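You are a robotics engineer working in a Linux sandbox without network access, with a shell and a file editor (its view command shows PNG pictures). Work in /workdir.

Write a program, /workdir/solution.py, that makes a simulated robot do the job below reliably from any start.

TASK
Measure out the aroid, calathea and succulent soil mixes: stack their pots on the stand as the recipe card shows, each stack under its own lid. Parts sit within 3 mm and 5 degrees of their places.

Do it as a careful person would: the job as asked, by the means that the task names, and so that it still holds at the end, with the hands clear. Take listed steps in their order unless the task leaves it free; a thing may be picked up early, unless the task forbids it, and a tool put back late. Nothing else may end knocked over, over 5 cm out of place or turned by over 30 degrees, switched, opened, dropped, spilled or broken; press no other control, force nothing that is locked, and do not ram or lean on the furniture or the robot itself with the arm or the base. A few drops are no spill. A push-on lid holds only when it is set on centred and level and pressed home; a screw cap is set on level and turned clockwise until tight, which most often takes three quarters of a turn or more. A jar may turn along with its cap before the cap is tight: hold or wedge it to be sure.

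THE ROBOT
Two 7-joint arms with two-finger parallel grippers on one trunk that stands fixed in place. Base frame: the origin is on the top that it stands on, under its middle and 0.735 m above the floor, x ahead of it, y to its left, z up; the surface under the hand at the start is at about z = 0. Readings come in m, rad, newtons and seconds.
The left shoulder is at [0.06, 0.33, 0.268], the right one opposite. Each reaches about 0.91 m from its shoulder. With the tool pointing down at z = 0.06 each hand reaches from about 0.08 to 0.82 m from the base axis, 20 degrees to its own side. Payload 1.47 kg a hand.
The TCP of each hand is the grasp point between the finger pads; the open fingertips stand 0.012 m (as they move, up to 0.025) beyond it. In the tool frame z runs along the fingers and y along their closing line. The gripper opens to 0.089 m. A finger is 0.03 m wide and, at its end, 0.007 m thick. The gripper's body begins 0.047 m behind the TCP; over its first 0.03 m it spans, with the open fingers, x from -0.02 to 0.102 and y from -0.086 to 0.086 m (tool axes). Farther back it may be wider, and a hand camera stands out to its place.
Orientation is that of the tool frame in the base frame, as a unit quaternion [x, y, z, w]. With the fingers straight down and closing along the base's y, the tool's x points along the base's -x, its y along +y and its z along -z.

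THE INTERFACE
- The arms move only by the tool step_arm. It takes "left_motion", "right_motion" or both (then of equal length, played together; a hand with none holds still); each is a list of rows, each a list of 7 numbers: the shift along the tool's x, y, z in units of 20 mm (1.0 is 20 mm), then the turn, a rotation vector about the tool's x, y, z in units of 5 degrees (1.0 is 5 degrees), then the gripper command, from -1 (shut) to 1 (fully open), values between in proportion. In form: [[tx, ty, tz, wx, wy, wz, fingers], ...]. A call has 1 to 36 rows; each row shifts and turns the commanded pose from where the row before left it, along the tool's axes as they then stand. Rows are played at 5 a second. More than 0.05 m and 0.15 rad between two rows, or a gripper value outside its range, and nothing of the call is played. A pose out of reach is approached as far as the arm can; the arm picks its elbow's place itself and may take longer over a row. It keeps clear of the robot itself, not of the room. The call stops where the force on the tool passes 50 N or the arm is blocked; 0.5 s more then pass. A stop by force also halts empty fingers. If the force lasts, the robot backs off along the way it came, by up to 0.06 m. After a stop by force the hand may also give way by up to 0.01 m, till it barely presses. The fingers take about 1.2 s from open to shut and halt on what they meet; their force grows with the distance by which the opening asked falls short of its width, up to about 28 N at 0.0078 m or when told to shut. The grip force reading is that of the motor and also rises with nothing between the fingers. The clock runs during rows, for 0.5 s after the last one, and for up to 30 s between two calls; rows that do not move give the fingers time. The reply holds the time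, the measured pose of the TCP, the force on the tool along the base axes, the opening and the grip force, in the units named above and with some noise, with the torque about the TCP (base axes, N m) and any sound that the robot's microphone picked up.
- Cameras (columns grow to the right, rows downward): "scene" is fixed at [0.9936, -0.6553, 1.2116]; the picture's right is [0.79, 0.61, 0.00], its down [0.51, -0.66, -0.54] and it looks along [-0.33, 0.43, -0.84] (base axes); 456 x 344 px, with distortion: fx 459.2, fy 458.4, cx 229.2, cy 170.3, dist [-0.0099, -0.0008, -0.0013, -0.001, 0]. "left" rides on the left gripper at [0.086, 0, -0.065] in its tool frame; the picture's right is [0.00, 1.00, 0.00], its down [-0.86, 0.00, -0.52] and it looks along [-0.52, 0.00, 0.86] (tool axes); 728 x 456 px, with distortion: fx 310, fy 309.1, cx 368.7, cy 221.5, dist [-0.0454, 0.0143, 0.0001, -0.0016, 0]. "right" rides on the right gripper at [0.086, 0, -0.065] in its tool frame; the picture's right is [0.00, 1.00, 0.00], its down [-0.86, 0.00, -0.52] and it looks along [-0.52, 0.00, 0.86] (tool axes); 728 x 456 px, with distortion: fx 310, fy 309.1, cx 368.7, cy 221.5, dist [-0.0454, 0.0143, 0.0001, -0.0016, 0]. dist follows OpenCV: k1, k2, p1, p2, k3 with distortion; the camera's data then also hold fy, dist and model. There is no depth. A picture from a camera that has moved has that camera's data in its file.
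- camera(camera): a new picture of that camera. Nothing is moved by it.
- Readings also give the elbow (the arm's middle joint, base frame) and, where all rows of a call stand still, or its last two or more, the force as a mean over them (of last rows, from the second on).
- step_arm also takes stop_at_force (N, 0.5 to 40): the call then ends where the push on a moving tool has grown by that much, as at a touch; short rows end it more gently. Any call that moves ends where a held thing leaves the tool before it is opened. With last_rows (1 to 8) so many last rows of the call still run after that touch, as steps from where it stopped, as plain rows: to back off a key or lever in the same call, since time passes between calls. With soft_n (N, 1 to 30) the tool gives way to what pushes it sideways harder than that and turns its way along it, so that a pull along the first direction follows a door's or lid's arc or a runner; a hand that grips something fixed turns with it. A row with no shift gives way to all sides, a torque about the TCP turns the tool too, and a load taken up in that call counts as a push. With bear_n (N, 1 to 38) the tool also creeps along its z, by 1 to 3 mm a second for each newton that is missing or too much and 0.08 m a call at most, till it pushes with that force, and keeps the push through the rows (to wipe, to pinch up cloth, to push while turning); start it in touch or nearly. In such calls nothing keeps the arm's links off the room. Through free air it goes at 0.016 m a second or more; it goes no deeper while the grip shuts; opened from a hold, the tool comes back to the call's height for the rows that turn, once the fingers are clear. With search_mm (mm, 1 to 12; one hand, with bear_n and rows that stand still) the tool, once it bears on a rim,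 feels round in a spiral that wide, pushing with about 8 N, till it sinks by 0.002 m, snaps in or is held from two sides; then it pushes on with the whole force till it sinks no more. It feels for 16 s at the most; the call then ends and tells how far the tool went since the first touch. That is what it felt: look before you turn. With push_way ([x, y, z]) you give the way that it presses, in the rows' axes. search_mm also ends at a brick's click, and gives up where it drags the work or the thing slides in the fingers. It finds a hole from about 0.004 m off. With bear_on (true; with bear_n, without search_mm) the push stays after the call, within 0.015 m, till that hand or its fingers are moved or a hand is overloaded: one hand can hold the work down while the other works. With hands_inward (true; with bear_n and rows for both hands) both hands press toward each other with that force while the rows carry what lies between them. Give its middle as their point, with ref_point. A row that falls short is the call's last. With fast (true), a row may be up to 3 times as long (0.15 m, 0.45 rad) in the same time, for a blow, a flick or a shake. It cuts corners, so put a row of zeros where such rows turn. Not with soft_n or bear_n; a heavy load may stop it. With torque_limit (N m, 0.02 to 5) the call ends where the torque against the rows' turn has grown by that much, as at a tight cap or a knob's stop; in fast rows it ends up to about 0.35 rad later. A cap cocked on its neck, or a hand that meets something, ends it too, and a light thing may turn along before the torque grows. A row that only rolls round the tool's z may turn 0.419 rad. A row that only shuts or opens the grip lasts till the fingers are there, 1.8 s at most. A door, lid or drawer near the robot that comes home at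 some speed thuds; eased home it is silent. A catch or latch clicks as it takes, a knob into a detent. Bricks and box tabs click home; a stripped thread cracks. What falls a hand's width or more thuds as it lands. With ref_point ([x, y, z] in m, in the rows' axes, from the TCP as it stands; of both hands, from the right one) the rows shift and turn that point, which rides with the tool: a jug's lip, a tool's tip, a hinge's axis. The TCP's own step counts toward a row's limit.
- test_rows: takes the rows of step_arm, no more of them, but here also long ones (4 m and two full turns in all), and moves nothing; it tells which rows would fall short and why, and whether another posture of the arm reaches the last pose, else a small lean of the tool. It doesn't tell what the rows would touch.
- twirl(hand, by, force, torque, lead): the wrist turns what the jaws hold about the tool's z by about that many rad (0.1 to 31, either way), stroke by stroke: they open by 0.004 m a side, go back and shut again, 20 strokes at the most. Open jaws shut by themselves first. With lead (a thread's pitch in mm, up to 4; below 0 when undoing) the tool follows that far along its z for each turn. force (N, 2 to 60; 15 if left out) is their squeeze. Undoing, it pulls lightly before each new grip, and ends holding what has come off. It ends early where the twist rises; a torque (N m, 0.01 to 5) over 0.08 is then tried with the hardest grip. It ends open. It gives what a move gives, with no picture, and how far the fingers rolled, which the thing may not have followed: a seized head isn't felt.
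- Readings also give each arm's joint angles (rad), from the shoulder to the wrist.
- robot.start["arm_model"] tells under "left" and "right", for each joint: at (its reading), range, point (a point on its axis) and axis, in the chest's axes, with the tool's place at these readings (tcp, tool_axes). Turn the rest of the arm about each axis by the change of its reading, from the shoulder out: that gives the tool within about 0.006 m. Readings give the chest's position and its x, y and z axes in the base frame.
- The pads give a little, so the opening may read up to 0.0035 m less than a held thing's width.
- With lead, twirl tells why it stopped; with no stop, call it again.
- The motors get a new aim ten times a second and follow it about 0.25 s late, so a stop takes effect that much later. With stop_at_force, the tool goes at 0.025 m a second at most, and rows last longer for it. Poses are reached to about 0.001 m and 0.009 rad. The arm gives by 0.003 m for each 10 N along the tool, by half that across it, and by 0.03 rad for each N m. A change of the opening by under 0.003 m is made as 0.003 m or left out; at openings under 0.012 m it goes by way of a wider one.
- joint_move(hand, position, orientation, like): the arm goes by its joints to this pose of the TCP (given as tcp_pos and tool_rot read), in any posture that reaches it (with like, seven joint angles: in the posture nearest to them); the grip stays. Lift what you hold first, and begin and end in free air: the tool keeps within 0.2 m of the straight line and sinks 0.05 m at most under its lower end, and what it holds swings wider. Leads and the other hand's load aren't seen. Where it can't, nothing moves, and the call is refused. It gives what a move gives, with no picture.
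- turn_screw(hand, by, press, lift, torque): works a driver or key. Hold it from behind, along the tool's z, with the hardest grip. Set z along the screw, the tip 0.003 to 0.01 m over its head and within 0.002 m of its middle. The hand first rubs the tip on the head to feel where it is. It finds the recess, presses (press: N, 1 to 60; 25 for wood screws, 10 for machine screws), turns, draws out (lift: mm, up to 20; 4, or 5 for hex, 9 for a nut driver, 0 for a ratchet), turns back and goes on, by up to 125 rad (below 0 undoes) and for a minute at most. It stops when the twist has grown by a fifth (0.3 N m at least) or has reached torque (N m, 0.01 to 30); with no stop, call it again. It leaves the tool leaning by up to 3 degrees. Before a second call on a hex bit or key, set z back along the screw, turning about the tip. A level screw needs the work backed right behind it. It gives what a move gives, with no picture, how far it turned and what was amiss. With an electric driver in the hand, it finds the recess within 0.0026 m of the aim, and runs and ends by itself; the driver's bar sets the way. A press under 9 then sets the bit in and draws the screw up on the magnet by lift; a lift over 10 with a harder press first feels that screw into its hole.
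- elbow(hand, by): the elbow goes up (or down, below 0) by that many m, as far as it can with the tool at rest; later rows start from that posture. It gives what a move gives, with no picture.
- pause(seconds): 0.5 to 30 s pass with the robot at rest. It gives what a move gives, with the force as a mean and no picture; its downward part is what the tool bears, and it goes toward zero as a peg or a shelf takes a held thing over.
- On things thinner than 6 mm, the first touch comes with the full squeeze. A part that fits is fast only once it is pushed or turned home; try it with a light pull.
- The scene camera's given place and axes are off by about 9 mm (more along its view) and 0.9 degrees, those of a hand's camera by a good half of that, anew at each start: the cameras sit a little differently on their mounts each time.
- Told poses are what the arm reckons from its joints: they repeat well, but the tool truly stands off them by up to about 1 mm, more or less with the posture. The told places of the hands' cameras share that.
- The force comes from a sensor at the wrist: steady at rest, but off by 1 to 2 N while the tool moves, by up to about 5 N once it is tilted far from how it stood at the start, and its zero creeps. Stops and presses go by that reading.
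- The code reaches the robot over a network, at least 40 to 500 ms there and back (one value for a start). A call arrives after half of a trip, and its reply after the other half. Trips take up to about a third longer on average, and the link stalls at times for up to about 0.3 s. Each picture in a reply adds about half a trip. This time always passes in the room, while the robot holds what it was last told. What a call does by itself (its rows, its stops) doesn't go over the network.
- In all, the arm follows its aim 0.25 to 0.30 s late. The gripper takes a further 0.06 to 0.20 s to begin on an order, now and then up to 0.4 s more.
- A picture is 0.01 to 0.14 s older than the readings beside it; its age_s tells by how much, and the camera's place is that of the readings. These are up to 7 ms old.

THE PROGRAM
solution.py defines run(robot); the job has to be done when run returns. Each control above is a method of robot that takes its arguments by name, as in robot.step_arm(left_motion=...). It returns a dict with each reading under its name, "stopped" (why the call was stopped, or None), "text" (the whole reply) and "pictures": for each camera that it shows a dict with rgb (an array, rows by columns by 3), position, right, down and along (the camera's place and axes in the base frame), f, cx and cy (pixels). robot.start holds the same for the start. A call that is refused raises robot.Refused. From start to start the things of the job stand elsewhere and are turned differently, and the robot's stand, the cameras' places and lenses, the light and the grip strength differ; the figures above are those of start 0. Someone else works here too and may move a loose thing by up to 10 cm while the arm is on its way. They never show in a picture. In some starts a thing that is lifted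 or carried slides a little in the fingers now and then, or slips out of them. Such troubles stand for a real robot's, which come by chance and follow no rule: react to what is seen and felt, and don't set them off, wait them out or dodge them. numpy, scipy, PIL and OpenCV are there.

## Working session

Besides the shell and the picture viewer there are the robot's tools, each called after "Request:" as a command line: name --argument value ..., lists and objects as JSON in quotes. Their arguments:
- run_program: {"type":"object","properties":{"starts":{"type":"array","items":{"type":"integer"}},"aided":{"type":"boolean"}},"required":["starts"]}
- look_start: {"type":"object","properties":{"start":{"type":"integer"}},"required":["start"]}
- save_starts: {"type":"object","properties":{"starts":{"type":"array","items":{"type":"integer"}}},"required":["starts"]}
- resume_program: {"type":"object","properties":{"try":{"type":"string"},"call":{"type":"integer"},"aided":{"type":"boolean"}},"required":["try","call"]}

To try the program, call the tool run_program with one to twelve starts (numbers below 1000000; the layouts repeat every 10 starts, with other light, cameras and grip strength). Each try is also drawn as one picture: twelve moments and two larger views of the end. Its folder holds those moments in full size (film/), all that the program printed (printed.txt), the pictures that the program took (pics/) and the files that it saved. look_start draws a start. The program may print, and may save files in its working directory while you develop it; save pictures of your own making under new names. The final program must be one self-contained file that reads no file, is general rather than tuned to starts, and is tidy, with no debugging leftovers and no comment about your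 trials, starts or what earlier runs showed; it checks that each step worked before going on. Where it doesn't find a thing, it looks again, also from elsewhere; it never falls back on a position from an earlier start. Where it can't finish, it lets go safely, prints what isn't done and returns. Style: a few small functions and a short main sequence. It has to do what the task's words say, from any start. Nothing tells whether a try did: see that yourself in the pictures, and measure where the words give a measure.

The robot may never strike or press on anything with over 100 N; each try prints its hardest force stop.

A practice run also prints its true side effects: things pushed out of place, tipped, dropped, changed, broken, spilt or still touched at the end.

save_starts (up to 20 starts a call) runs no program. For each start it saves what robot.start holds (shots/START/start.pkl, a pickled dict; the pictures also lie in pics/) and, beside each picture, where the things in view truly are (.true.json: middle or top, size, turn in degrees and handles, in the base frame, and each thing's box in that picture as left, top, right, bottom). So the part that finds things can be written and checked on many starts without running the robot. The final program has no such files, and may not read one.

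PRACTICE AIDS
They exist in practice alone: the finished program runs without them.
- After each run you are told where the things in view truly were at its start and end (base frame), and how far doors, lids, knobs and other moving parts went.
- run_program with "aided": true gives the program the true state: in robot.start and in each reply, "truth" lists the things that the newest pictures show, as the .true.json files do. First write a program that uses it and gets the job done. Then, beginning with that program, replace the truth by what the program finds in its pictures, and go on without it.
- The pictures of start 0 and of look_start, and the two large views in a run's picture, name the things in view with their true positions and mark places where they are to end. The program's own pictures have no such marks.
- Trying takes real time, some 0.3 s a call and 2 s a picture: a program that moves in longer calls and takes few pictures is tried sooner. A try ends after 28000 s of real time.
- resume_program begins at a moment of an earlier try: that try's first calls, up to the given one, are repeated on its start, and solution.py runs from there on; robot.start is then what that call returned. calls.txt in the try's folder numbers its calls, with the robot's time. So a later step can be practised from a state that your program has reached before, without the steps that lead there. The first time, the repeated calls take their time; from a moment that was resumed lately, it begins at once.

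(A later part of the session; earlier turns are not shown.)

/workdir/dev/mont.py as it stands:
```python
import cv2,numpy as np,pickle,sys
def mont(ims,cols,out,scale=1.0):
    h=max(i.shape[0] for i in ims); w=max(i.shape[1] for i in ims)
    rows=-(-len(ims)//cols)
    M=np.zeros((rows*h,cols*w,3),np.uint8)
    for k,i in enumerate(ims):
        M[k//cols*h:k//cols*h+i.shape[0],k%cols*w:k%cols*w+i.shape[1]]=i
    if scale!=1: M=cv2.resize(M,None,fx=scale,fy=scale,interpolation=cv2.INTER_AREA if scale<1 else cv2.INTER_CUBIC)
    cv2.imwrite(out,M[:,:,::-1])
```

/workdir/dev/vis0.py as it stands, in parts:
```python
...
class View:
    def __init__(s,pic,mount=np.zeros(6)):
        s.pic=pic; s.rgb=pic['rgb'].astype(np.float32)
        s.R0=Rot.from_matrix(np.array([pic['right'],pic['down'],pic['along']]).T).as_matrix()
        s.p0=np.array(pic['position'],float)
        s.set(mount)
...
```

View /workdir/v/a.png

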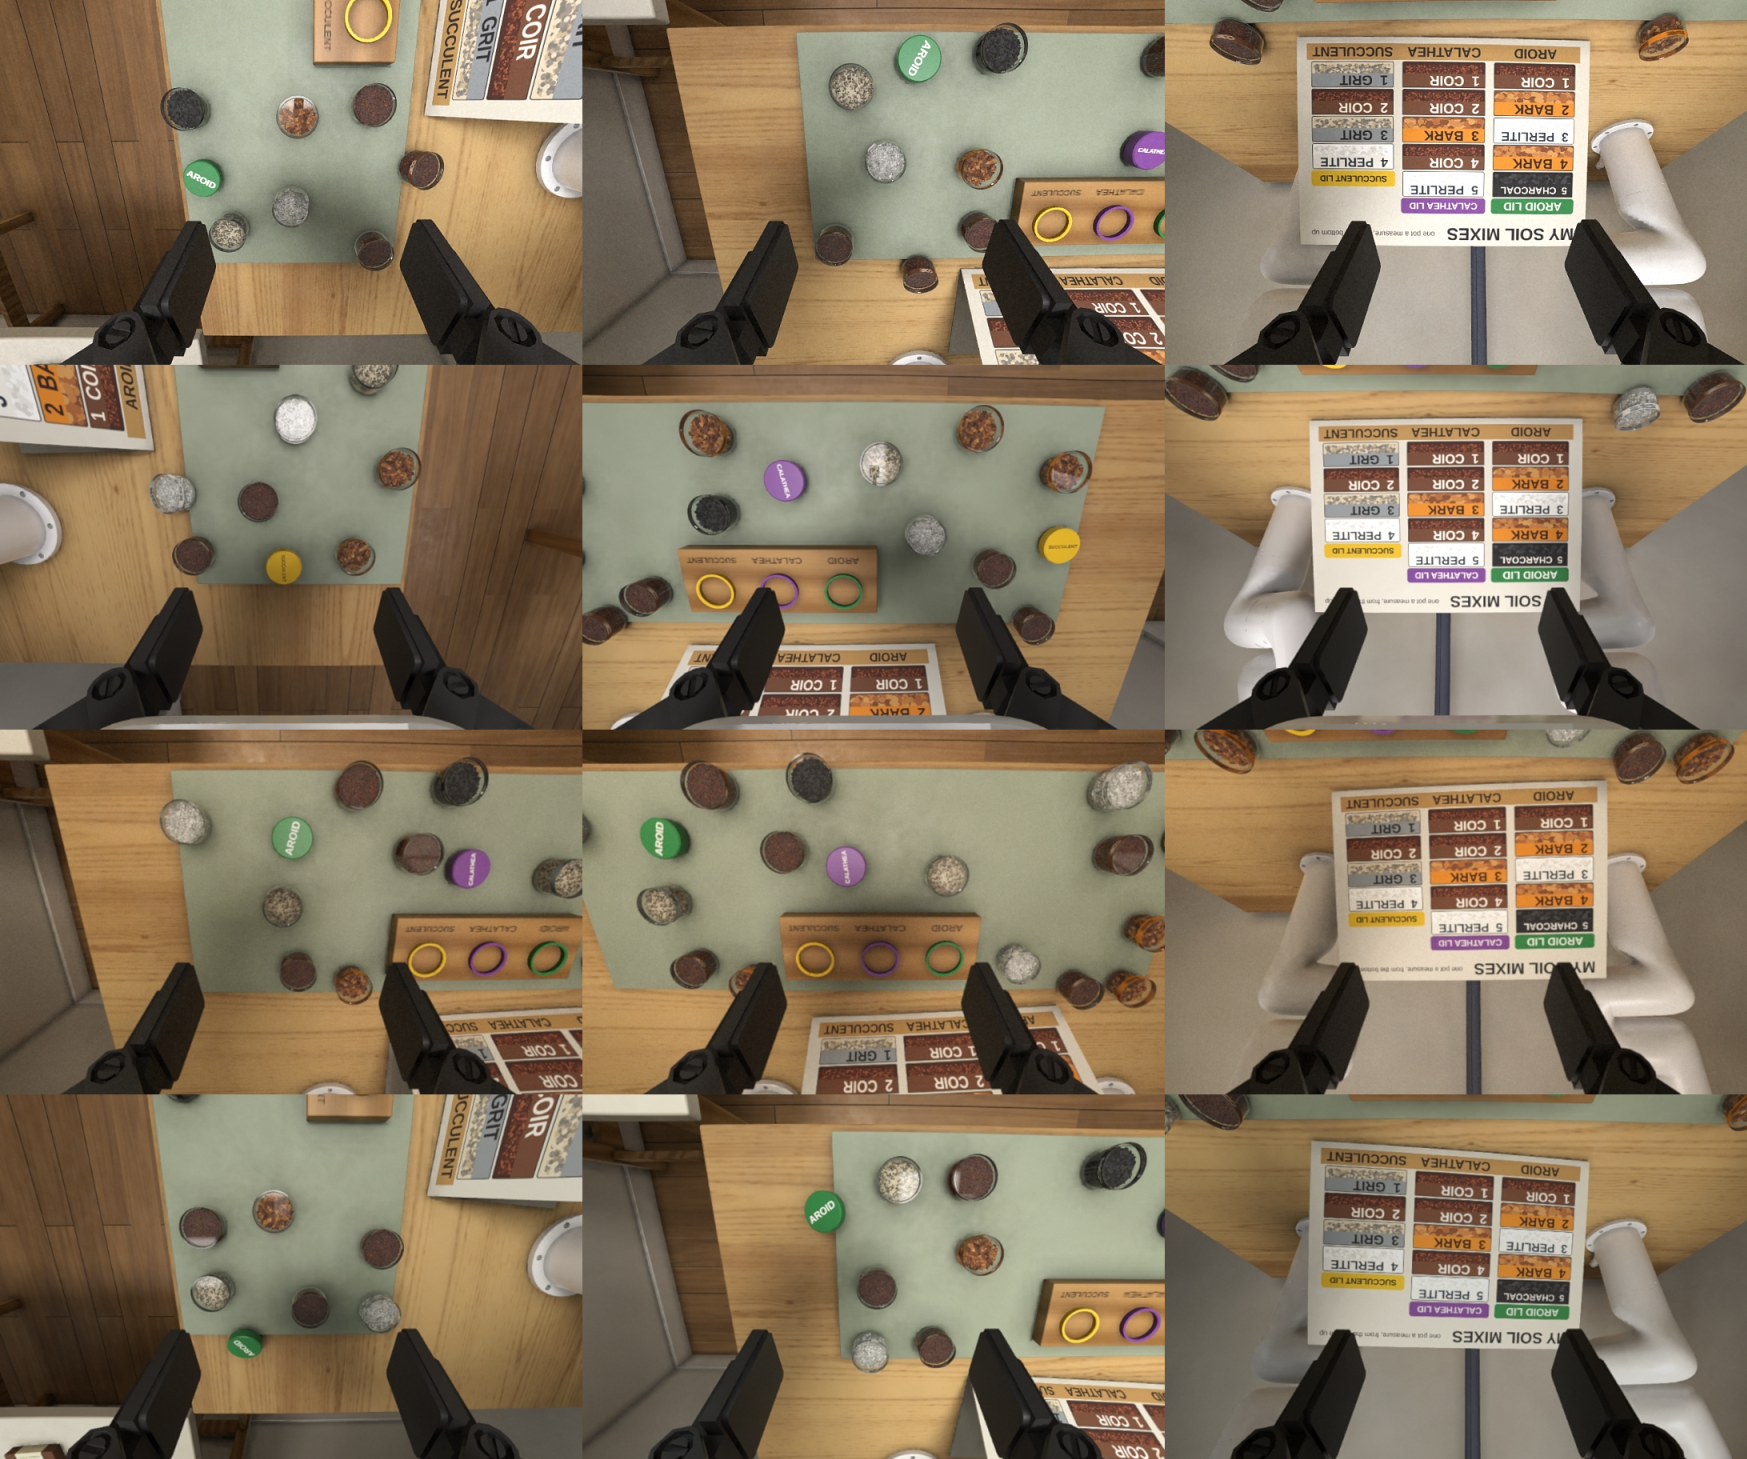

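```bash
cd /workdir; mkdir -p src; cat > src/a_head.py <<'E'
"""Stacks the soil pots on the stand as the recipe card shows, each stack under its lid."""
from dataclasses import dataclass, replace

import cv2
import numpy as np
from scipy.optimize import least_squares, linear_sum_assignment, minimize
from scipy.spatial.transform import Rotation

MIXES = ("aroid", "calathea", "succulent")          # their rings and lids: green, purple, yellow
FILLS = ("coir", "bark", "perlite", "grit", "charcoal")
UP = np.array([0.0, 0.0, 1.0])

RADIUS = 0.026          # of a pot or lid
POT_HEIGHT = 0.036
LID_HEIGHT = 0.020
FOOT = 0.006            # how deep a pot or lid sits in the one below
RING_RADIUS = 0.025
STAND_HEIGHT = 0.024
CAMERA_AT = np.array([0.086, 0.0, -0.065])          # tool frame
CAMERA_ALONG = np.array([-0.518, 0.0, 0.855])
WIDE_OPEN = 0.0888


def unit(v):
    return v / np.linalg.norm(v, axis=-1, keepdims=True)


def circle(n):
    a = np.linspace(0, 2 * np.pi, n, endpoint=False)
    return np.stack([np.cos(a), np.sin(a), 0 * a], -1)


def lattice(*axes):
    return np.stack(np.meshgrid(*axes, indexing="ij"), -1)


def span(half, step):
    return np.arange(-round(half / step), round(half / step) + 1) * step


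def patch(middle, half_x, half_y, step):
    """A level grid of points around middle."""
    return lattice(span(half_x, step), span(half_y, step), [0.0])[:, :, 0] + middle


def down(yaw, pitch=0.0, roll=0.0):
    """Tool axes for fingers pointing down; at yaw 180 the camera looks back toward the robot."""
    return Rotation.from_euler("ZYX", [yaw, 180 + pitch, roll], degrees=True).as_matrix()


E
cat > src/b_view.py <<'E'
# ---------------------------------------------------------------- pictures

class View:
    """A hand camera's picture, with the camera's place corrected by its mount error."""

    def __init__(self, picture, tcp, tool, opening, mount):
        self.picture, self.tcp, self.tool, self.opening = picture, tcp, tool, opening
        self.rgb = picture["rgb"].astype(np.float32)
        axes = np.array([picture["right"], picture["down"], picture["along"]]).T
        self.told_axes = Rotation.from_matrix(axes).as_matrix()
        self.remount(mount)

    def remount(self, mount):
        self.place = self.picture["position"] + self.told_axes @ mount[:3]
        self.axes = self.told_axes @ Rotation.from_rotvec(mount[3:]).as_matrix()
        return self

    def pixels(self, points):
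        local = (points - self.place) @ self.axes
        depth = np.maximum(local[..., 2], 1e-3)
        x, y = local[..., 0] / depth, local[..., 1] / depth
        k1, k2, p1, p2, k3 = self.picture["dist"]
        r = np.minimum(x * x + y * y, 3.0)
        scale = 1 + r * (k1 + r * (k2 + r * k3))
        u = x * scale + 2 * p1 * x * y + p2 * (r + 2 * x * x)
        v = y * scale + 2 * p2 * x * y + p1 * (r + 2 * y * y)
        p = self.picture
        return np.stack([p["f"] * u + p["cx"], p["fy"] * v + p["cy"]], -1)

    def sample(self, image, points):
        """The image's values where the points show; zero outside the picture."""
        uv = self.pixels(points).astype(np.float32)
        flat = uv.reshape(-1, uv.shape[-2], 2)
        values = cv2.remap(image, flat, None, cv2.INTER_LINEAR)
        return values.reshape(uv.shape[:-1] + image.shape[2:])

    @cached_property
    def clear(self):
        """1 where the gripper does not hide the room."""
        mask = np.ones(self.rgb.shape[:2], np.float32)
        inner, tip = self.opening / 2 - 0.001, tip_length(self.opening) + 0.002
        for side in (-1, 1):
            for corners in ([(inner, tip), (inner + 0.01, tip), (inner, tip - 0.05), (inner + 0.02, tip - 0.045)],
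                            [(inner, tip - 0.045), (inner + 0.022, tip - 0.04), (inner + 0.045, -0.06), (0.02, -0.055)],
                            [(0, -0.044), (0.055, -0.044), (0, -0.06), (0.055, -0.06)]):
                box = np.array([(x, side * y, z) for x in (-0.017, 0.017) for y, z in corners])
                hull = cv2.convexHull(self.pixels(self.tcp + box @ self.tool.T).astype(np.int32))
                cv2.fillConvexPoly(mask, hull, 0)
        return mask


def tip_length(opening):
    """How far the fingertips stand beyond the TCP."""
    return np.sqrt(0.055 ** 2 - (opening / 2 - 0.009) ** 2) - 0.029


def tint(rgb, mix):
    """How much a colour leans toward that of a mix's ring."""
    r, g, b = np.moveaxis(rgb + 8, -1, 0)
    return ((g - r) / (g + r), (b - g) / (b + g), np.clip((g - b) / (abs(r - b) + 10), 0, 1))[mix]


# ---------------------------------------------------------------- the stand

def find_ring(view, mix, near, reach):
    """The middle of a mix's ring, taken to lie level with near, or None."""
    grid = patch(near, reach + 0.034, reach + 0.034, 0.001)
    radii = np.linalg.norm(patch(0, 0.034, 0.034, 0.001), axis=2)
    pattern = np.exp(-((radii - RING_RADIUS) / 0.0025) ** 2).astype(np.float32)
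    match = cv2.matchTemplate(tint(view.sample(view.rgb, grid), mix), pattern, cv2.TM_CCOEFF,
                              mask=(radii < 0.034).astype(np.float32))
    i, j = np.unravel_index(match.argmax(), match.shape)
    middle, rays, steps = grid[i + 34, j + 34], circle(72), RING_RADIUS + span(0.0076, 0.0002)
    for _ in range(2):
        values = tint(view.sample(view.rgb, middle + rays[:, None] * steps[:, None]), mix)
        low, high = np.median(values[:, [0, 1, -2, -1]]), np.median(values.max(1))
        weights = np.clip((values - low) / (high - low + 1e-6) * 2.5 - 0.75, 0, 1)
        found = weights @ steps / (weights.sum(1) + 1e-9)
        fit = least_squares(lambda q: q[0] + rays[:, :2] @ q[1:] - found, [RING_RADIUS, 0, 0],
                            loss="cauchy", f_scale=0.0002)
        middle = middle + [fit.x[1], fit.x[2], 0]
    good = np.mean(abs(fit.fun) < 0.0006) > 0.75 and abs(fit.x[0] - RING_RADIUS) < 0.002 and high - low > 0.08
    return middle if good else None


def calibrate(views, rings):
    """The camera's mount error and the rings' middles that explain all the views."""
    mount = np.zeros(6)

    def unpack(q):
        return q[:6], np.c_[q[6:12].reshape(3, 2), np.full(3, q[12])]

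    def misses(q):
        error, middles = unpack(q)
        return np.concatenate([view.remount(error).pixels(middles[mix]) - uv for view, mix, uv in seen]
                              + [error[:3] * 20, error[3:] * 20])

    for reach in (0.035, 0.008):
        found = [(view, mix, find_ring(view.remount(mount), mix, rings[mix], reach))
                 for view in views for mix in range(3)]
        seen = [(view, mix, view.pixels(middle)) for view, mix, middle in found if middle is not None]
        if len(seen) < 12:
            return None
        fit = least_squares(misses, np.r_[mount, rings[:, :2].ravel(), rings[0, 2]],
                            loss="soft_l1", f_scale=0.5, x_scale=0.001)
        mount, rings = unpack(fit.x)
    for view in views:
        view.remount(mount)
    return (mount, rings) if np.median(abs(fit.fun)) < 0.8 else None


E
sed -i 's/^from dataclasses import dataclass, replace/from dataclasses import dataclass, replace\nfrom functools import cached_property/' src/a_head.py
cat > dev/load.py <<'E'
import sys,pickle,glob,os,time
sys.path.insert(0,'/workdir/dev')
from mont import mont
exec(''.join(open(f).read() for f in sorted(glob.glob('/workdir/src/[a-y]_*.py'))))
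np.set_printoptions(precision=2,suppress=True,linewidth=170)
STARTS=[20,22,24,25,26,29,31,33]
def mk(s,m=np.zeros(6)):
    v=View(s,s['tcp'],s['rot'],s['opening'],m); v.s=s; return v
def load(st):
    S=pickle.load(open(f'/workdir/runs/006_start{st}/shots.pkl','rb'))
    cal=pickle.load(open('/workdir/dev/cal.pkl','rb'))[st]
    return [mk(s,cal[s['hand']][0]) for s in S],cal,pickle.load(open(f'/workdir/runs/006_start{st}/truth.pkl','rb'))
E
cat > dev/t2.py <<'E'
exec(open('dev/load.py').read())
out={}
for st in STARTS:
    S=pickle.load(open(f'runs/006_start{st}/shots.pkl','rb')); out[st]={}
    for h in ('left','right'):
        t=time.time()
        V=[mk(s) for s in S if s['hand']==h and s['tag']=='cal']
        rings=np.array([find_ring(V[0],k,np.array([.41,0,.036]),.25) for k in range(3)])
        m,C=calibrate(V,rings); out[st][h]=(m,C)
        e=[(find_ring(v,k,C[k],.005),C[k]) for v in V for k in range(3)]
        e=np.array([a-b for a,b in e if a is not None])[:,:2]*1000
        print(st,h,m[:3]*1000,np.degrees(m[3:]),C[:,:2].ravel()*1000,'z %.1f'%(C[0,2]*1000),len(e),'rms %.2f max %.2f'%(e.std(),abs(e).max()),'%.1fs'%(time.time()-t))
pickle.dump(out,open('dev/cal.pkl','wb'))
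E
python3 dev/t2.py
```

```text
20 left [ 4.95  5.2  -0.39] [-0.06  0.13  0.14] [401.33 -76.56 401.38  15.41 401.35 -76.59] z 36.9 21 rms 0.13 max 0.34 0.6s
20 right [ 0.27 -0.88 -4.64] [-0.26 -0.54  0.31] [400.19 -77.95 400.42  14.82 400.2  -78.01] z 36.9 21 rms 0.11 max 0.26 0.6s
22 left [-1.28 -0.47  3.76] [0.18 0.28 0.31] [401.43 -77.25 402.38  14.54 401.43 -77.27] z 37.3 21 rms 0.16 max 0.67 0.6sTraceback (most recent call last):
  File "/workdir/dev/t2.py", line 9, in <module>
    m,C=calibrate(V,rings); out[st][h]=(m,C)
    ^^^
TypeError: cannot unpack non-iterable NoneType object
```

```bash
cd /workdir; python3 - <<'E'
s=open('src/b_view.py').read()
s=s.replace("""    return ((g - r) / (g + r), (b - g) / (b + g), np.clip((g - b) / (abs(r - b) + 10), 0, 1))[mix]
""","""    yellow = np.maximum((np.minimum(r, g) - b) / (abs(np.maximum(r, g) - b) + 15), 0.3)
    return ((g - r) / (g + r), (b - g) / (b + g), yellow)[mix]
""")
open('src/b_view.py','w').write(s)
E
python3 dev/t2.py
```

```text
20 left [ 4.88  5.47 -0.16] [0.   0.16 0.24] [401.2  -76.47 401.39  15.37 401.48 107.37] z 37.1 20 rms 0.17 max 0.43 0.6s
20 right [ 0.08 -0.6  -3.08] [-0.2  -0.49  0.59] [399.92 -77.28 400.57  14.73 401.1  106.93] z 37.1 21 rms 0.22 max 1.02 0.5s
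22 left [-1.66 -0.14  3.96] [0.29 0.4  0.22] [401.59 -77.25 402.37  14.49 403.06 106.48] z 37.2 21 rms 0.19 max 0.71 0.5sTraceback (most recent call last):
  File "/workdir/dev/t2.py", line 9, in <module>
    m,C=calibrate(V,rings); out[st][h]=(m,C)
    ^^^
TypeError: cannot unpack non-iterable NoneType object
```

```bash
cd /workdir; cat > dev/t3.py <<'E'
exec(open('dev/load.py').read())
ims=[]
for st in STARTS:
    S=pickle.load(open(f'runs/006_start{st}/shots.pkl','rb'))
    for h in ('left','right'):
        V=[mk(s) for s in S if s['hand']==h and s['tag']=='cal']
        r=[find_ring(V[0],k,np.array([.41,0,.036]),.25) for k in range(3)]
        print(st,h,[None if x is None else (x[:2]*1000).round() for x in r])
        if any(x is None for x in r):
            v=V[0]; ims+=[(v.rgb*(.6+.4*v.clear[...,None])).astype(np.uint8),np.repeat(np.clip(tint(v.rgb,2)*255,0,255).astype(np.uint8)[...,None],3,2)]
mont(ims[:4],2,'v/a.png',.9)
E
python3 dev/t3.py
```

```text
20 left [array([407., -71.]), array([407.,  21.]), array([407., 113.])]
20 right [array([401., -79.]), array([401.,  12.]), array([401., 104.])]
22 left [array([400., -79.]), array([401.,  15.]), array([401., 109.])]
22 right [array([394., -77.]), array([393.,  21.]), array([393., 118.])]
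24 left [array([405., -33.]), array([405.,  58.]), array([404., 149.])]
24 right [array([403., -26.]), array([403.,  68.]), array([402., 162.])]
25 left [array([403., -80.]), array([403.,  11.]), array([404., 101.])]
25 right [array([403., -69.]), array([403.,  19.]), array([403., 108.])]
26 left [array([400.,  24.]), array([400., 113.]), array([400., 203.])]
26 right [array([407.,  22.]), array([406., 114.]), array([406., 205.])]
29 left [array([398., -74.]), array([398.,  17.]), array([397., 110.])]
29 right [array([401., -76.]), array([401.,  18.]), array([402., 112.])]
31 left [array([401., -80.]), array([400.,  14.]), array([400., 107.])]
31 right [array([399., -77.]), array([399.,  15.]), array([399., 107.])]
33 left [array([401., -73.]), array([401.,  20.]), array([402., 113.])]
33 right [array([406., -82.]), array([406.,  14.]), array([406., 111.])]Traceback (most recent call last):
  File "/workdir/dev/t3.py", line 11, in <module>
    mont(ims[:4],2,'v/a.png',.9)
    ~~~~^^^^^^^^^^^^^^^^^^^^^^^^
  File "/workdir/dev/mont.py", line 3, in mont
    h=max(i.shape[0] for i in ims); w=max(i.shape[1] for i in ims)
ValueError: max() iterable argument is empty
```

View /workdir/v/a.png

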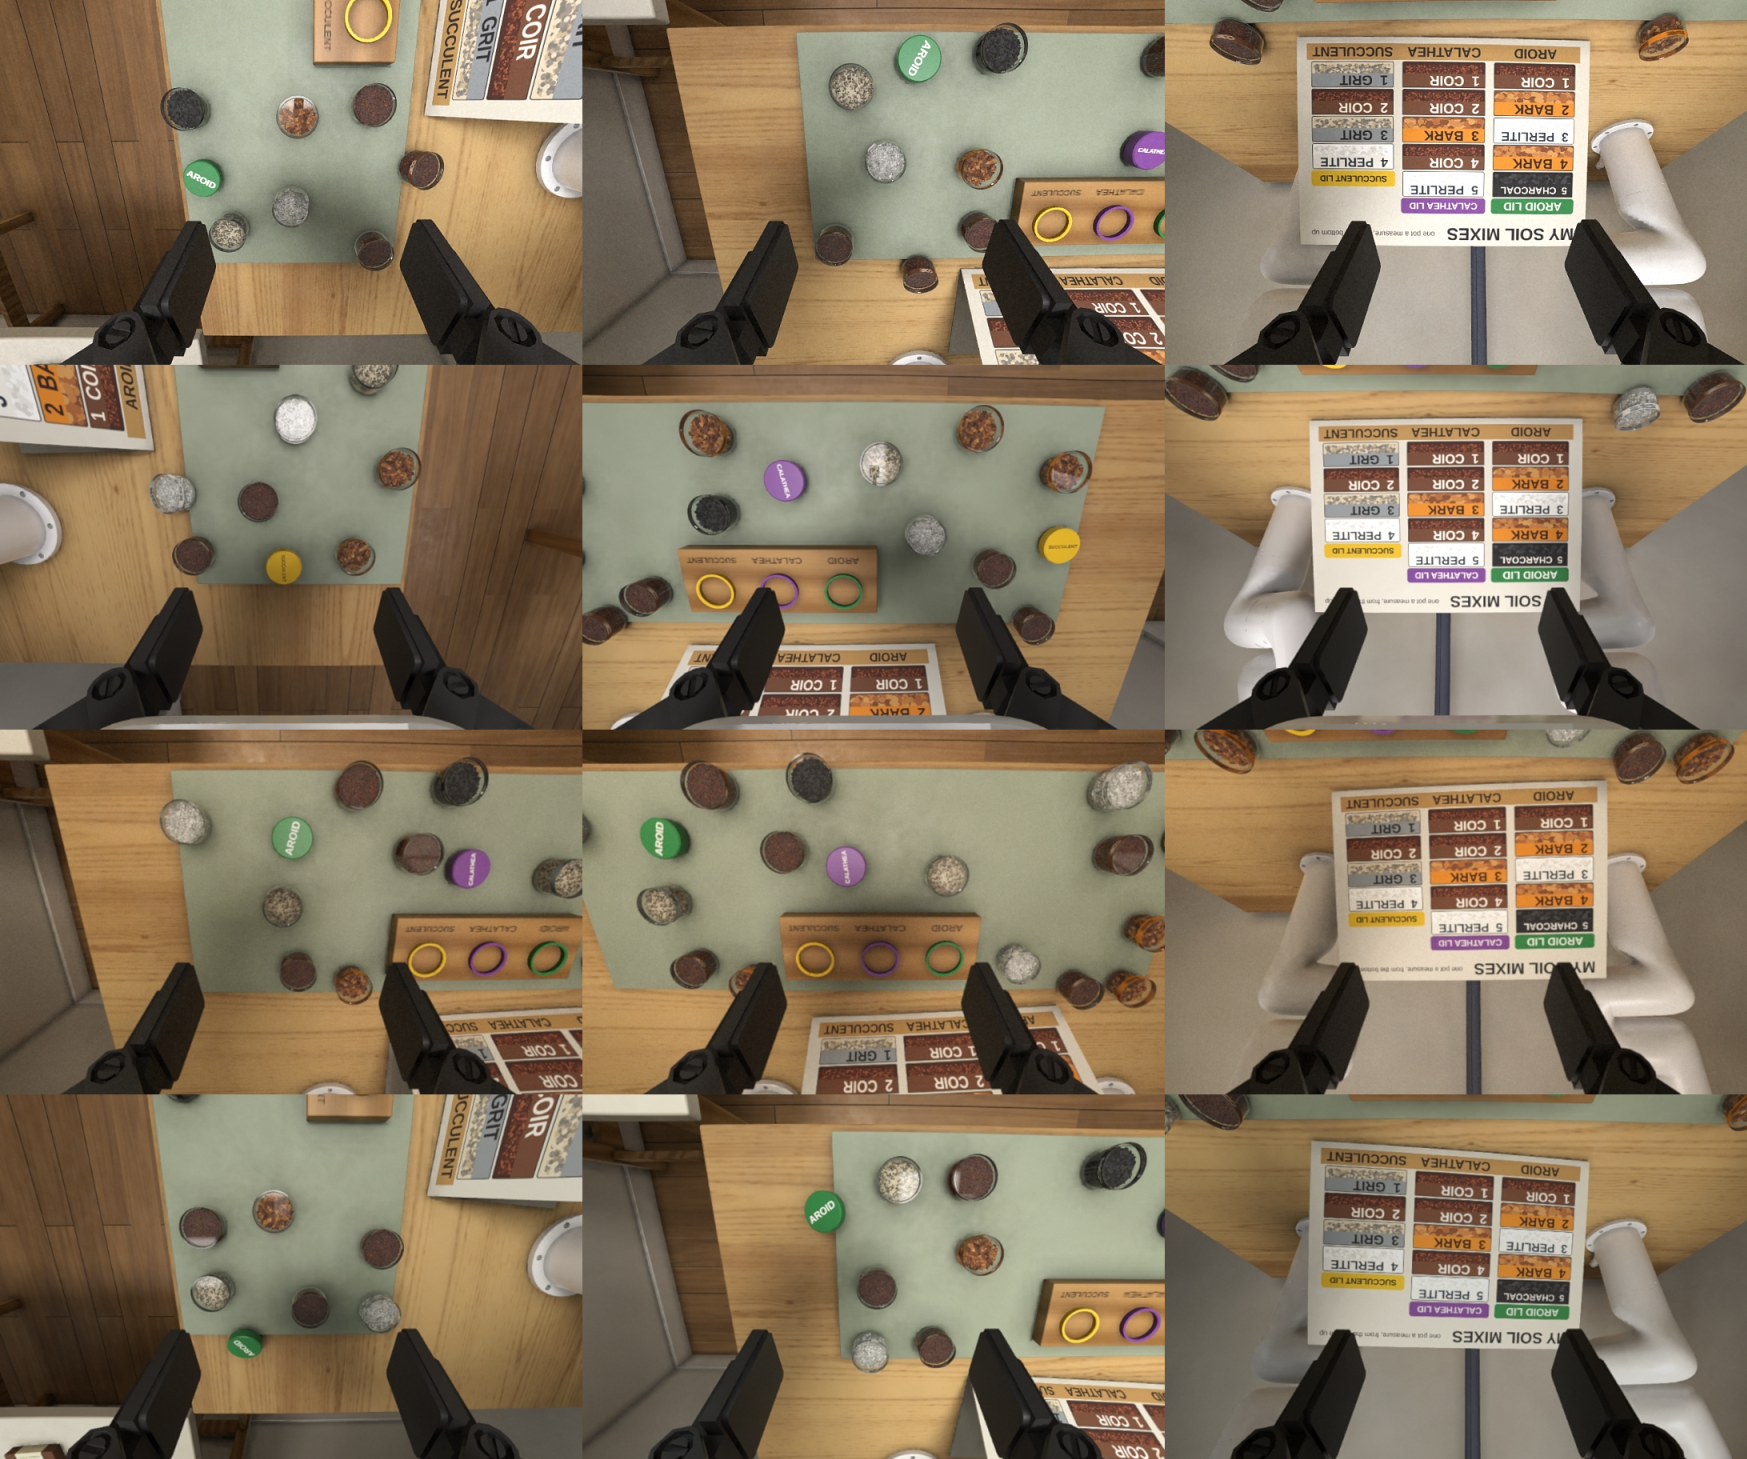

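```bash
cd /workdir; python3 - <<'E'
s=open('src/b_view.py').read()
s=s.replace("for reach in (0.035, 0.008):","for reach in (0.035, 0.02, 0.008):")
s=s.replace("if len(seen) < 12:","if len(seen) < 6:")
s=s.replace("abs(fit.x[0] - RING_RADIUS) < 0.002","abs(fit.x[0] - RING_RADIUS) < 0.003")
s=s.replace("if np.median(abs(fit.fun)) < 0.8 else","if len(seen) >= 2 * len(views) and np.median(abs(fit.fun)) < 0.8 else")
open('src/b_view.py','w').write(s)
E
python3 dev/t2.py
```

```text
20 left [ 4.88  5.47 -0.16] [0.   0.16 0.24] [401.2  -76.47 401.39  15.37 401.48 107.37] z 37.1 20 rms 0.17 max 0.43 0.7s
20 right [ 0.09 -0.6  -3.09] [-0.21 -0.49  0.59] [399.91 -77.28 400.57  14.73 401.11 106.94] z 37.1 21 rms 0.22 max 1.02 0.7s
22 left [-1.66 -0.14  3.96] [0.29 0.4  0.23] [401.59 -77.25 402.37  14.49 403.06 106.48] z 37.2 21 rms 0.19 max 0.71 0.7s
22 right [ 4.7  -5.88 12.36] [ 0.18 -0.02  0.98] [400.31 -76.51 401.77  14.96 403.05 106.73] z 38.2 21 rms 0.29 max 1.06 0.8s
24 left [-4.93  3.59 -1.32] [-0.11 -0.32  0.28] [400.95 -27.1  400.97  64.45 400.72 157.18] z 36.2 18 rms 0.26 max 1.19 0.7s
24 right [3.1  1.88 3.73] [ 0.01 -0.26  0.61] [401.31 -27.31 401.87  64.22 402.15 156.51] z 38.5 19 rms 0.21 max 0.59 0.7s
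25 left [ 0.28 -2.64 -4.87] [-0.61 -0.44  0.55] [401.   -79.52 402.37  13.09 403.74 105.98] z 34.6 21 rms 0.26 max 0.65 0.7s
25 right [  2.48   1.15 -12.88] [0.12 0.45 0.26] [401.82 -75.69 402.16  15.45 402.4  106.82] z 38.5 21 rms 0.33 max 1.27 0.7s
26 left [ 2.02 -2.25 -9.91] [ 0.11 -0.08  0.  ] [401.85  23.36 401.86 115.51 401.82 208.53] z 36.9 16 rms 0.30 max 0.88 0.7s
26 right [ 0.22  6.17 -5.17] [ 0.07 -0.34  0.46] [401.34  23.76 401.55 116.46 401.44 210.12] z 38.8 16 rms 0.21 max 0.63 0.7s
29 left [-0.66 -0.81 -1.94] [0.52 0.52 0.4 ] [400.7  -76.27 401.24  15.82 401.57 108.18] z 36.9 21 rms 0.20 max 0.56 0.7s
29 right [ 3.22 -1.1   3.74] [-0.29 -0.04  0.4 ] [400.69 -76.59 401.72  14.77 402.53 106.28] z 38.1 21 rms 0.28 max 0.96 0.7s
31 left [-0.87  1.01  0.98] [ 0.47 -0.21  0.22] [401.31 -76.82 401.59  15.61 401.76 108.34] z 36.5 21 rms 0.25 max 0.75 0.7s
31 right [-0.26 -2.73 -2.74] [ 0.01 -0.04  0.8 ] [400.79 -76.1  401.98  15.48 403.02 107.21] z 38.8 21 rms 0.28 max 0.75 0.7s
33 left [ 4.27 -0.48  1.98] [-0.09  0.02 -0.11] [401.02 -77.1  401.25  15.2  401.49 107.68] z 36.7 20 rms 0.19 max 0.56 0.7s
33 right [0.73 5.69 9.7 ] [ 0.1  -0.31  0.96] [399.93 -77.8  401.53  14.33 403.22 106.63] z 38.6 20 rms 0.19 max 0.46 0.7s
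```

```bash
cd /workdir; sed -i "s/s\['tag'\]=='cal'\]/s['tag']=='cal']+[mk(s) for s in S if s['hand']==h and s['tag']=='survey'][1:]/" dev/t2.py; sed -i 's/len(seen) >= 2 \* len(views)/len(seen) >= 1.5 * len(views)/' src/b_view.py; python3 dev/t2.py
cat > dev/t3.py <<'E'
exec(open('dev/load.py').read())
for st in STARTS:
    V,cal,T=load(st)
    for h in ('left','right'):
        m,C=cal[h]
        W=[v for v in V if v.s['hand']==h and v.s['tag'] in ('cal','survey')]
        seen=[(v,k,find_ring(v,k,C[k],.005)) for v in W for k in range(3)]
        seen=[(v,k,v.pixels(c)) for v,k,c in seen if c is not None]
        def res(q):
            out=[]
            for v,k,uv in seen:
                c=np.array([v.picture['cx'],v.picture['cy']])
                out.append((v.remount(q[:6]).pixels(q[6:15].reshape(3,3)[k])-c)*(1+q[15])+c-uv)
            return np.concatenate(out)
        x0=np.r_[m,C.ravel(),0]
        f=least_squares(res,x0,loss='soft_l1',f_scale=.5,x_scale=.001)
        print(st,h,len(seen),'rms %.2f -> %.2f'%(res(x0).std(),f.fun.std()),f.x[:3]*1000,np.degrees(f.x[3:6]),f.x[6:15]*1000,'df %.4f'%f.x[15])
E
python3 dev/t3.py
```

```text
20 left [5.08 5.14 0.4 ] [-0.08  0.1   0.22] [401.25 -76.27 401.43  15.35 401.5  107.14] z 37.0 25 rms 0.21 max 0.55 0.8s
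20 right [-0.33 -0.4  -2.25] [-0.15 -0.38  0.23] [400.47 -77.01 400.52  14.62 400.45 106.52] z 37.1 26 rms 0.23 max 0.69 0.8s
22 left [-2.1  -0.2   4.43] [ 0.27  0.52 -0.16] [402.14 -77.09 402.27  14.44 402.31 106.19] z 37.2 26 rms 0.23 max 0.68 0.8s
22 right [ 4.5  -6.09 11.24] [0.19 0.04 0.15] [401.46 -77.14 401.59  14.92 401.64 107.44] z 37.9 25 rms 0.39 max 1.50 0.8s
24 left [-5.64  3.04 -0.81] [-0.25 -0.15  0.3 ] [401.01 -27.03 401.01  64.4  400.75 156.49] z 36.2 23 rms 0.40 max 2.14 0.8s
24 right [3.56 1.48 3.11] [-0.06 -0.37  0.25] [401.55 -27.49 401.53  64.46 401.31 157.3 ] z 38.4 22 rms 0.29 max 1.07 0.8s
25 left [-0.9  -2.87 -4.76] [-0.68 -0.15  0.08] [401.76 -79.53 402.27  13.11 402.78 105.83] z 34.6 26 rms 0.36 max 0.97 0.8s
25 right [  2.86   0.98 -15.27] [0.1  0.37 0.01] [402.1  -76.56 402.05  15.57 401.92 108.04] z 38.5 26 rms 0.32 max 1.23 0.8s
26 left [ 1.69 -2.72 -9.  ] [-0.01 -0.01  0.13] [401.98  23.36 402.16 115.11 402.26 207.42] z 36.9 22 rms 0.40 max 1.92 0.8s
26 right [-0.24  5.92 -3.57] [ 0.01 -0.23  0.26] [401.3   23.58 401.16 115.59 400.69 208.69] z 38.7 19 rms 0.21 max 0.61 0.8s
29 left [-0.65 -1.08 -0.6 ] [0.44 0.52 0.16] [401.08 -75.79 401.23  15.72 401.18 107.53] z 36.8 26 rms 0.26 max 0.78 0.8s
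29 right [ 3.53 -1.64  1.92] [-0.36 -0.09 -0.32] [401.66 -77.44 401.58  14.78 401.33 107.38] z 37.7 26 rms 0.38 max 1.80 0.8s
31 left [-0.96  0.91  2.65] [ 0.43 -0.18  0.06] [401.59 -76.17 401.6   15.49 401.47 107.44] z 36.5 26 rms 0.31 max 1.00 0.8s
31 right [-0.05 -3.08 -4.23] [-0.03 -0.08  0.03] [401.86 -76.74 401.81  15.48 401.68 108.16] z 38.5 26 rms 0.36 max 1.50 0.7s
33 left [ 4.37 -0.51  3.42] [-0.11 -0.01 -0.24] [401.24 -76.57 401.27  15.08 401.27 106.92] z 36.7 25 rms 0.20 max 0.52 0.8s
33 right [ 0.4   4.88 10.38] [-0.08 -0.16  0.15] [401.19 -77.76 401.42  14.14 401.72 106.38] z 38.3 24 rms 0.28 max 0.87 0.8s
20 left 25 rms 0.23 -> 0.18 [ 5.18  4.74 -1.1 ] [-0.17  0.08  0.18] [401.27 -76.5   36.79 401.38  15.4   36.66 401.57 107.29  37.36] df 0.0049
20 right 26 rms 0.25 -> 0.13 [ 0.38 -0.65 -3.89] [-0.22 -0.56  0.22] [400.38 -76.93  36.7  400.51  14.58  36.88 400.59 106.18  37.7 ] df 0.0105
22 left 26 rms 0.26 -> 0.19 [-1.93 -0.64  3.34] [ 0.16  0.47 -0.2 ] [402.15 -77.34  36.93 402.2   14.49  36.75 402.36 106.29  37.61] df 0.0032
22 right 25 rms 0.44 -> 0.16 [ 5.34 -6.07 11.46] [ 0.17 -0.2   0.08] [401.41 -76.83  37.49 401.54  14.79  37.62 401.77 106.46  39.42] df 0.0048
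24 left 23 rms 0.31 -> 0.21 [-5.06  2.86 -2.56] [-0.27 -0.31  0.27] [400.96 -27.21  35.82 400.98  64.84  35.84 401.26 156.89  37.24] df 0.0026
24 right 22 rms 0.30 -> 0.13 [3.77 1.07 3.55] [-0.14 -0.42  0.22] [401.54 -27.46  37.92 401.53  64.35  37.99 401.65 156.14  39.49] df 0.0012
25 left 26 rms 0.39 -> 0.29 [-0.18 -3.29 -4.74] [-0.76 -0.33  0.02] [401.73 -79.9   34.21 402.14  13.14  33.98 402.93 106.01  35.41] df -0.0038
25 right 26 rms 0.34 -> 0.22 [  3.42   1.   -15.06] [ 0.1   0.23 -0.01] [402.03 -76.39  37.94 402.02  15.46  38.13 402.13 107.36  39.45] df 0.0036
26 left 23 rms 0.31 -> 0.16 [  2.11  -3.93 -11.53] [-0.24 -0.13  0.07] [401.97  23.53  36.1  402.22 115.8   36.5  402.57 207.57  37.84] df 0.0080
26 right 19 rms 0.22 -> 0.18 [ 0.15  5.68 -4.16] [-0.03 -0.33  0.27] [401.34  23.55  38.54 401.23 115.53  38.46 401.14 207.69  39.49] df 0.0051
29 left 26 rms 0.26 -> 0.17 [-0.58 -1.62 -2.36] [0.31 0.49 0.11] [401.1  -76.06  36.53 401.14  15.79  36.4  401.24 107.65  37.33] df 0.0058
29 right 26 rms 0.39 -> 0.14 [ 3.8  -1.42  2.92] [-0.33 -0.16 -0.33] [401.54 -77.22  37.52 401.51  14.72  37.55 401.5  106.53  39.26] df -0.0011
31 left 26 rms 0.32 -> 0.24 [-1.02  0.28  0.3 ] [ 0.28 -0.16  0.  ] [401.61 -76.52  36.04 401.53  15.56  36.09 401.54 107.54  36.95] df 0.0089
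31 right 26 rms 0.40 -> 0.17 [ 0.53 -2.86 -3.72] [-0.01 -0.24 -0.  ] [401.7  -76.5   38.05 401.76  15.39  38.43 401.87 107.22  40.02] df 0.0026
33 left 25 rms 0.24 -> 0.17 [ 4.32 -1.09  1.4 ] [-0.24  0.01 -0.29] [401.28 -76.8   36.44 401.22  15.15  36.31 401.31 107.08  36.95] df 0.0079
33 right 24 rms 0.37 -> 0.32 [1.06 4.83 9.58] [-0.1  -0.33  0.12] [401.16 -77.63  38.16 401.39  14.08  38.14 401.86 105.87  39.04] df 0.0064
```

```bash
cd /workdir; python3 - <<'E'
s=open('src/b_view.py').read()
s=s.replace("return q[:6], np.c_[q[6:12].reshape(3, 2), np.full(3, q[12])]","return q[:6], np.c_[q[6:12].reshape(3, 2), [RING_Z, RING_Z, q[12]]]")
s=s.replace("rings[0, 2]]","rings[2, 2]]")
open('src/b_view.py','w').write(s)
s=open('src/a_head.py').read()
s=s.replace("STAND_HEIGHT = 0.024\n","MAT_Z = 0.009\nSTAND_Z = MAT_Z + 0.024\nRING_Z = STAND_Z + FOOT / 2\n")
open('src/a_head.py','w').write(s)
E
python3 dev/t2.py | cut -c1-140 | head -16
cat >> dev/load.py <<'E'
def crop(v,c,curves,half=110,z=4,gain=1):
    u=v.pixels(c); x0,y0=int(u[0])-half,int(u[1])-half
    M=np.float32([[z,0,-x0*z+(z-1)/2],[0,z,-y0*z+(z-1)/2]])
    im=cv2.warpAffine(np.clip(v.rgb*gain,0,255).astype(np.uint8),M,(2*half*z,2*half*z),flags=cv2.INTER_CUBIC)
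    for P,col in curves:
        for q in (v.pixels(P)-[x0,y0])*z+(z-1)/2: cv2.circle(im,(int(round(q[0])),int(round(q[1]))),1,col,-1)
    return im
E
cat > dev/t3.py <<'E'
exec(open('dev/load.py').read())
V,cal,T=load(20)
ims=[];seen=set()
for v in V:
    if v.s['tag']=='around' and v.s['thing']['name'] not in seen and len(ims)<6:
        t=v.s['thing']; seen.add(t['name']); c=np.array(t['centre']); top=c+[0,0,t['size'][2]/2]
        cur=[(top+circle(36)*r-[0,0,d],col) for r,d,col in ((.026,0,(255,0,0)),(.026,.010,(0,255,0)),(.026,t['size'][2]-.006,(0,255,255)))]
        ims.append(crop(v,c+[0,0,.006],cur,100,3,1.4))
mont(ims,3,'v/a.png')
E
python3 dev/t3.py
```

```text
20 left [5.63 4.35 0.16] [-0.19 -0.04  0.16] [401.3  -76.64 401.43  15.39 401.74 107.36] z 36.0 25 rms 0.18 max 0.46 0.7s
20 right [-0.25 -0.82 -1.02] [-0.17 -0.4   0.2 ] [400.48 -76.92 400.52  14.6  400.6  106.03] z 36.0 26 rms 0.20 max 0.43 0.7s
22 left [-1.59 -1.15  4.35] [ 0.13  0.38 -0.22] [402.17 -77.48 402.26  14.48 402.5  106.35] z 36.0 26 rms 0.20 max 0.48 0.7s
22 right [ 5.14 -6.89 13.76] [ 0.13 -0.12  0.06] [401.53 -76.79 401.63  14.79 401.92 106.19] z 36.0 25 rms 0.30 max 0.79 0.7s
24 left [-4.93  3.09 -2.11] [-0.23 -0.34  0.27] [400.94 -27.2  400.98  64.83 401.25 156.92] z 36.0 23 rms 0.22 max 0.76 0.7s
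24 right [ 3.41 -0.28  5.09] [-0.28 -0.33  0.24] [401.63 -27.46 401.6   64.47 402.12 155.62] z 36.0 22 rms 0.34 max 1.02 0.7s
25 left [-0.57 -1.82 -6.67] [-0.59 -0.21  0.09] [401.51 -79.74 402.03  13.17 402.68 105.98] z 36.0 26 rms 0.41 max 1.07 0.8s
25 right [  3.19  -0.25 -12.33] [-0.01  0.3  -0.01] [402.11 -76.33 402.07  15.46 402.31 107.03] z 36.0 26 rms 0.37 max 1.00 0.8s
26 left [ 2.33 -3.65 -9.27] [-0.13 -0.18  0.09] [402.08  23.47 402.27 115.7  402.75 207.66] z 36.0 22 rms 0.21 max 0.60 0.8s
26 right [-0.67  3.77 -1.77] [-0.25 -0.11  0.27] [401.39  23.68 401.14 115.79 401.8  206.14] z 36.0 19 rms 0.41 max 1.17 0.7s
29 left [-0.19 -1.76 -0.89] [0.33 0.4  0.1 ] [401.1  -76.1  401.18  15.78 401.34 107.65] z 36.0 26 rms 0.18 max 0.39 0.7s
29 right [ 3.86 -2.41  4.19] [-0.44 -0.17 -0.31] [401.63 -77.16 401.61  14.7  401.7  106.3 ] z 36.0 26 rms 0.30 max 0.99 0.7s
31 left [-0.57  0.5   2.27] [ 0.35 -0.28  0.01] [401.57 -76.45 401.54  15.53 401.6  107.51] z 36.0 26 rms 0.22 max 0.47 0.7s
31 right [ 0.33 -4.26 -1.28] [-0.14 -0.17  0.03] [401.86 -76.47 401.86  15.41 402.21 106.94] z 36.0 26 rms 0.41 max 1.54 0.7s
33 left [ 4.91 -1.09  2.99] [-0.19 -0.14 -0.29] [401.24 -76.91 401.26  15.13 401.48 107.16] z 36.0 25 rms 0.16 max 0.49 0.7s
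33 right [ 0.58  3.52 12.57] [-0.22 -0.18  0.16] [401.28 -77.63 401.53  14.13 402.25 105.5 ] z 36.0 24 rms 0.47 max 1.35 0.8s
```

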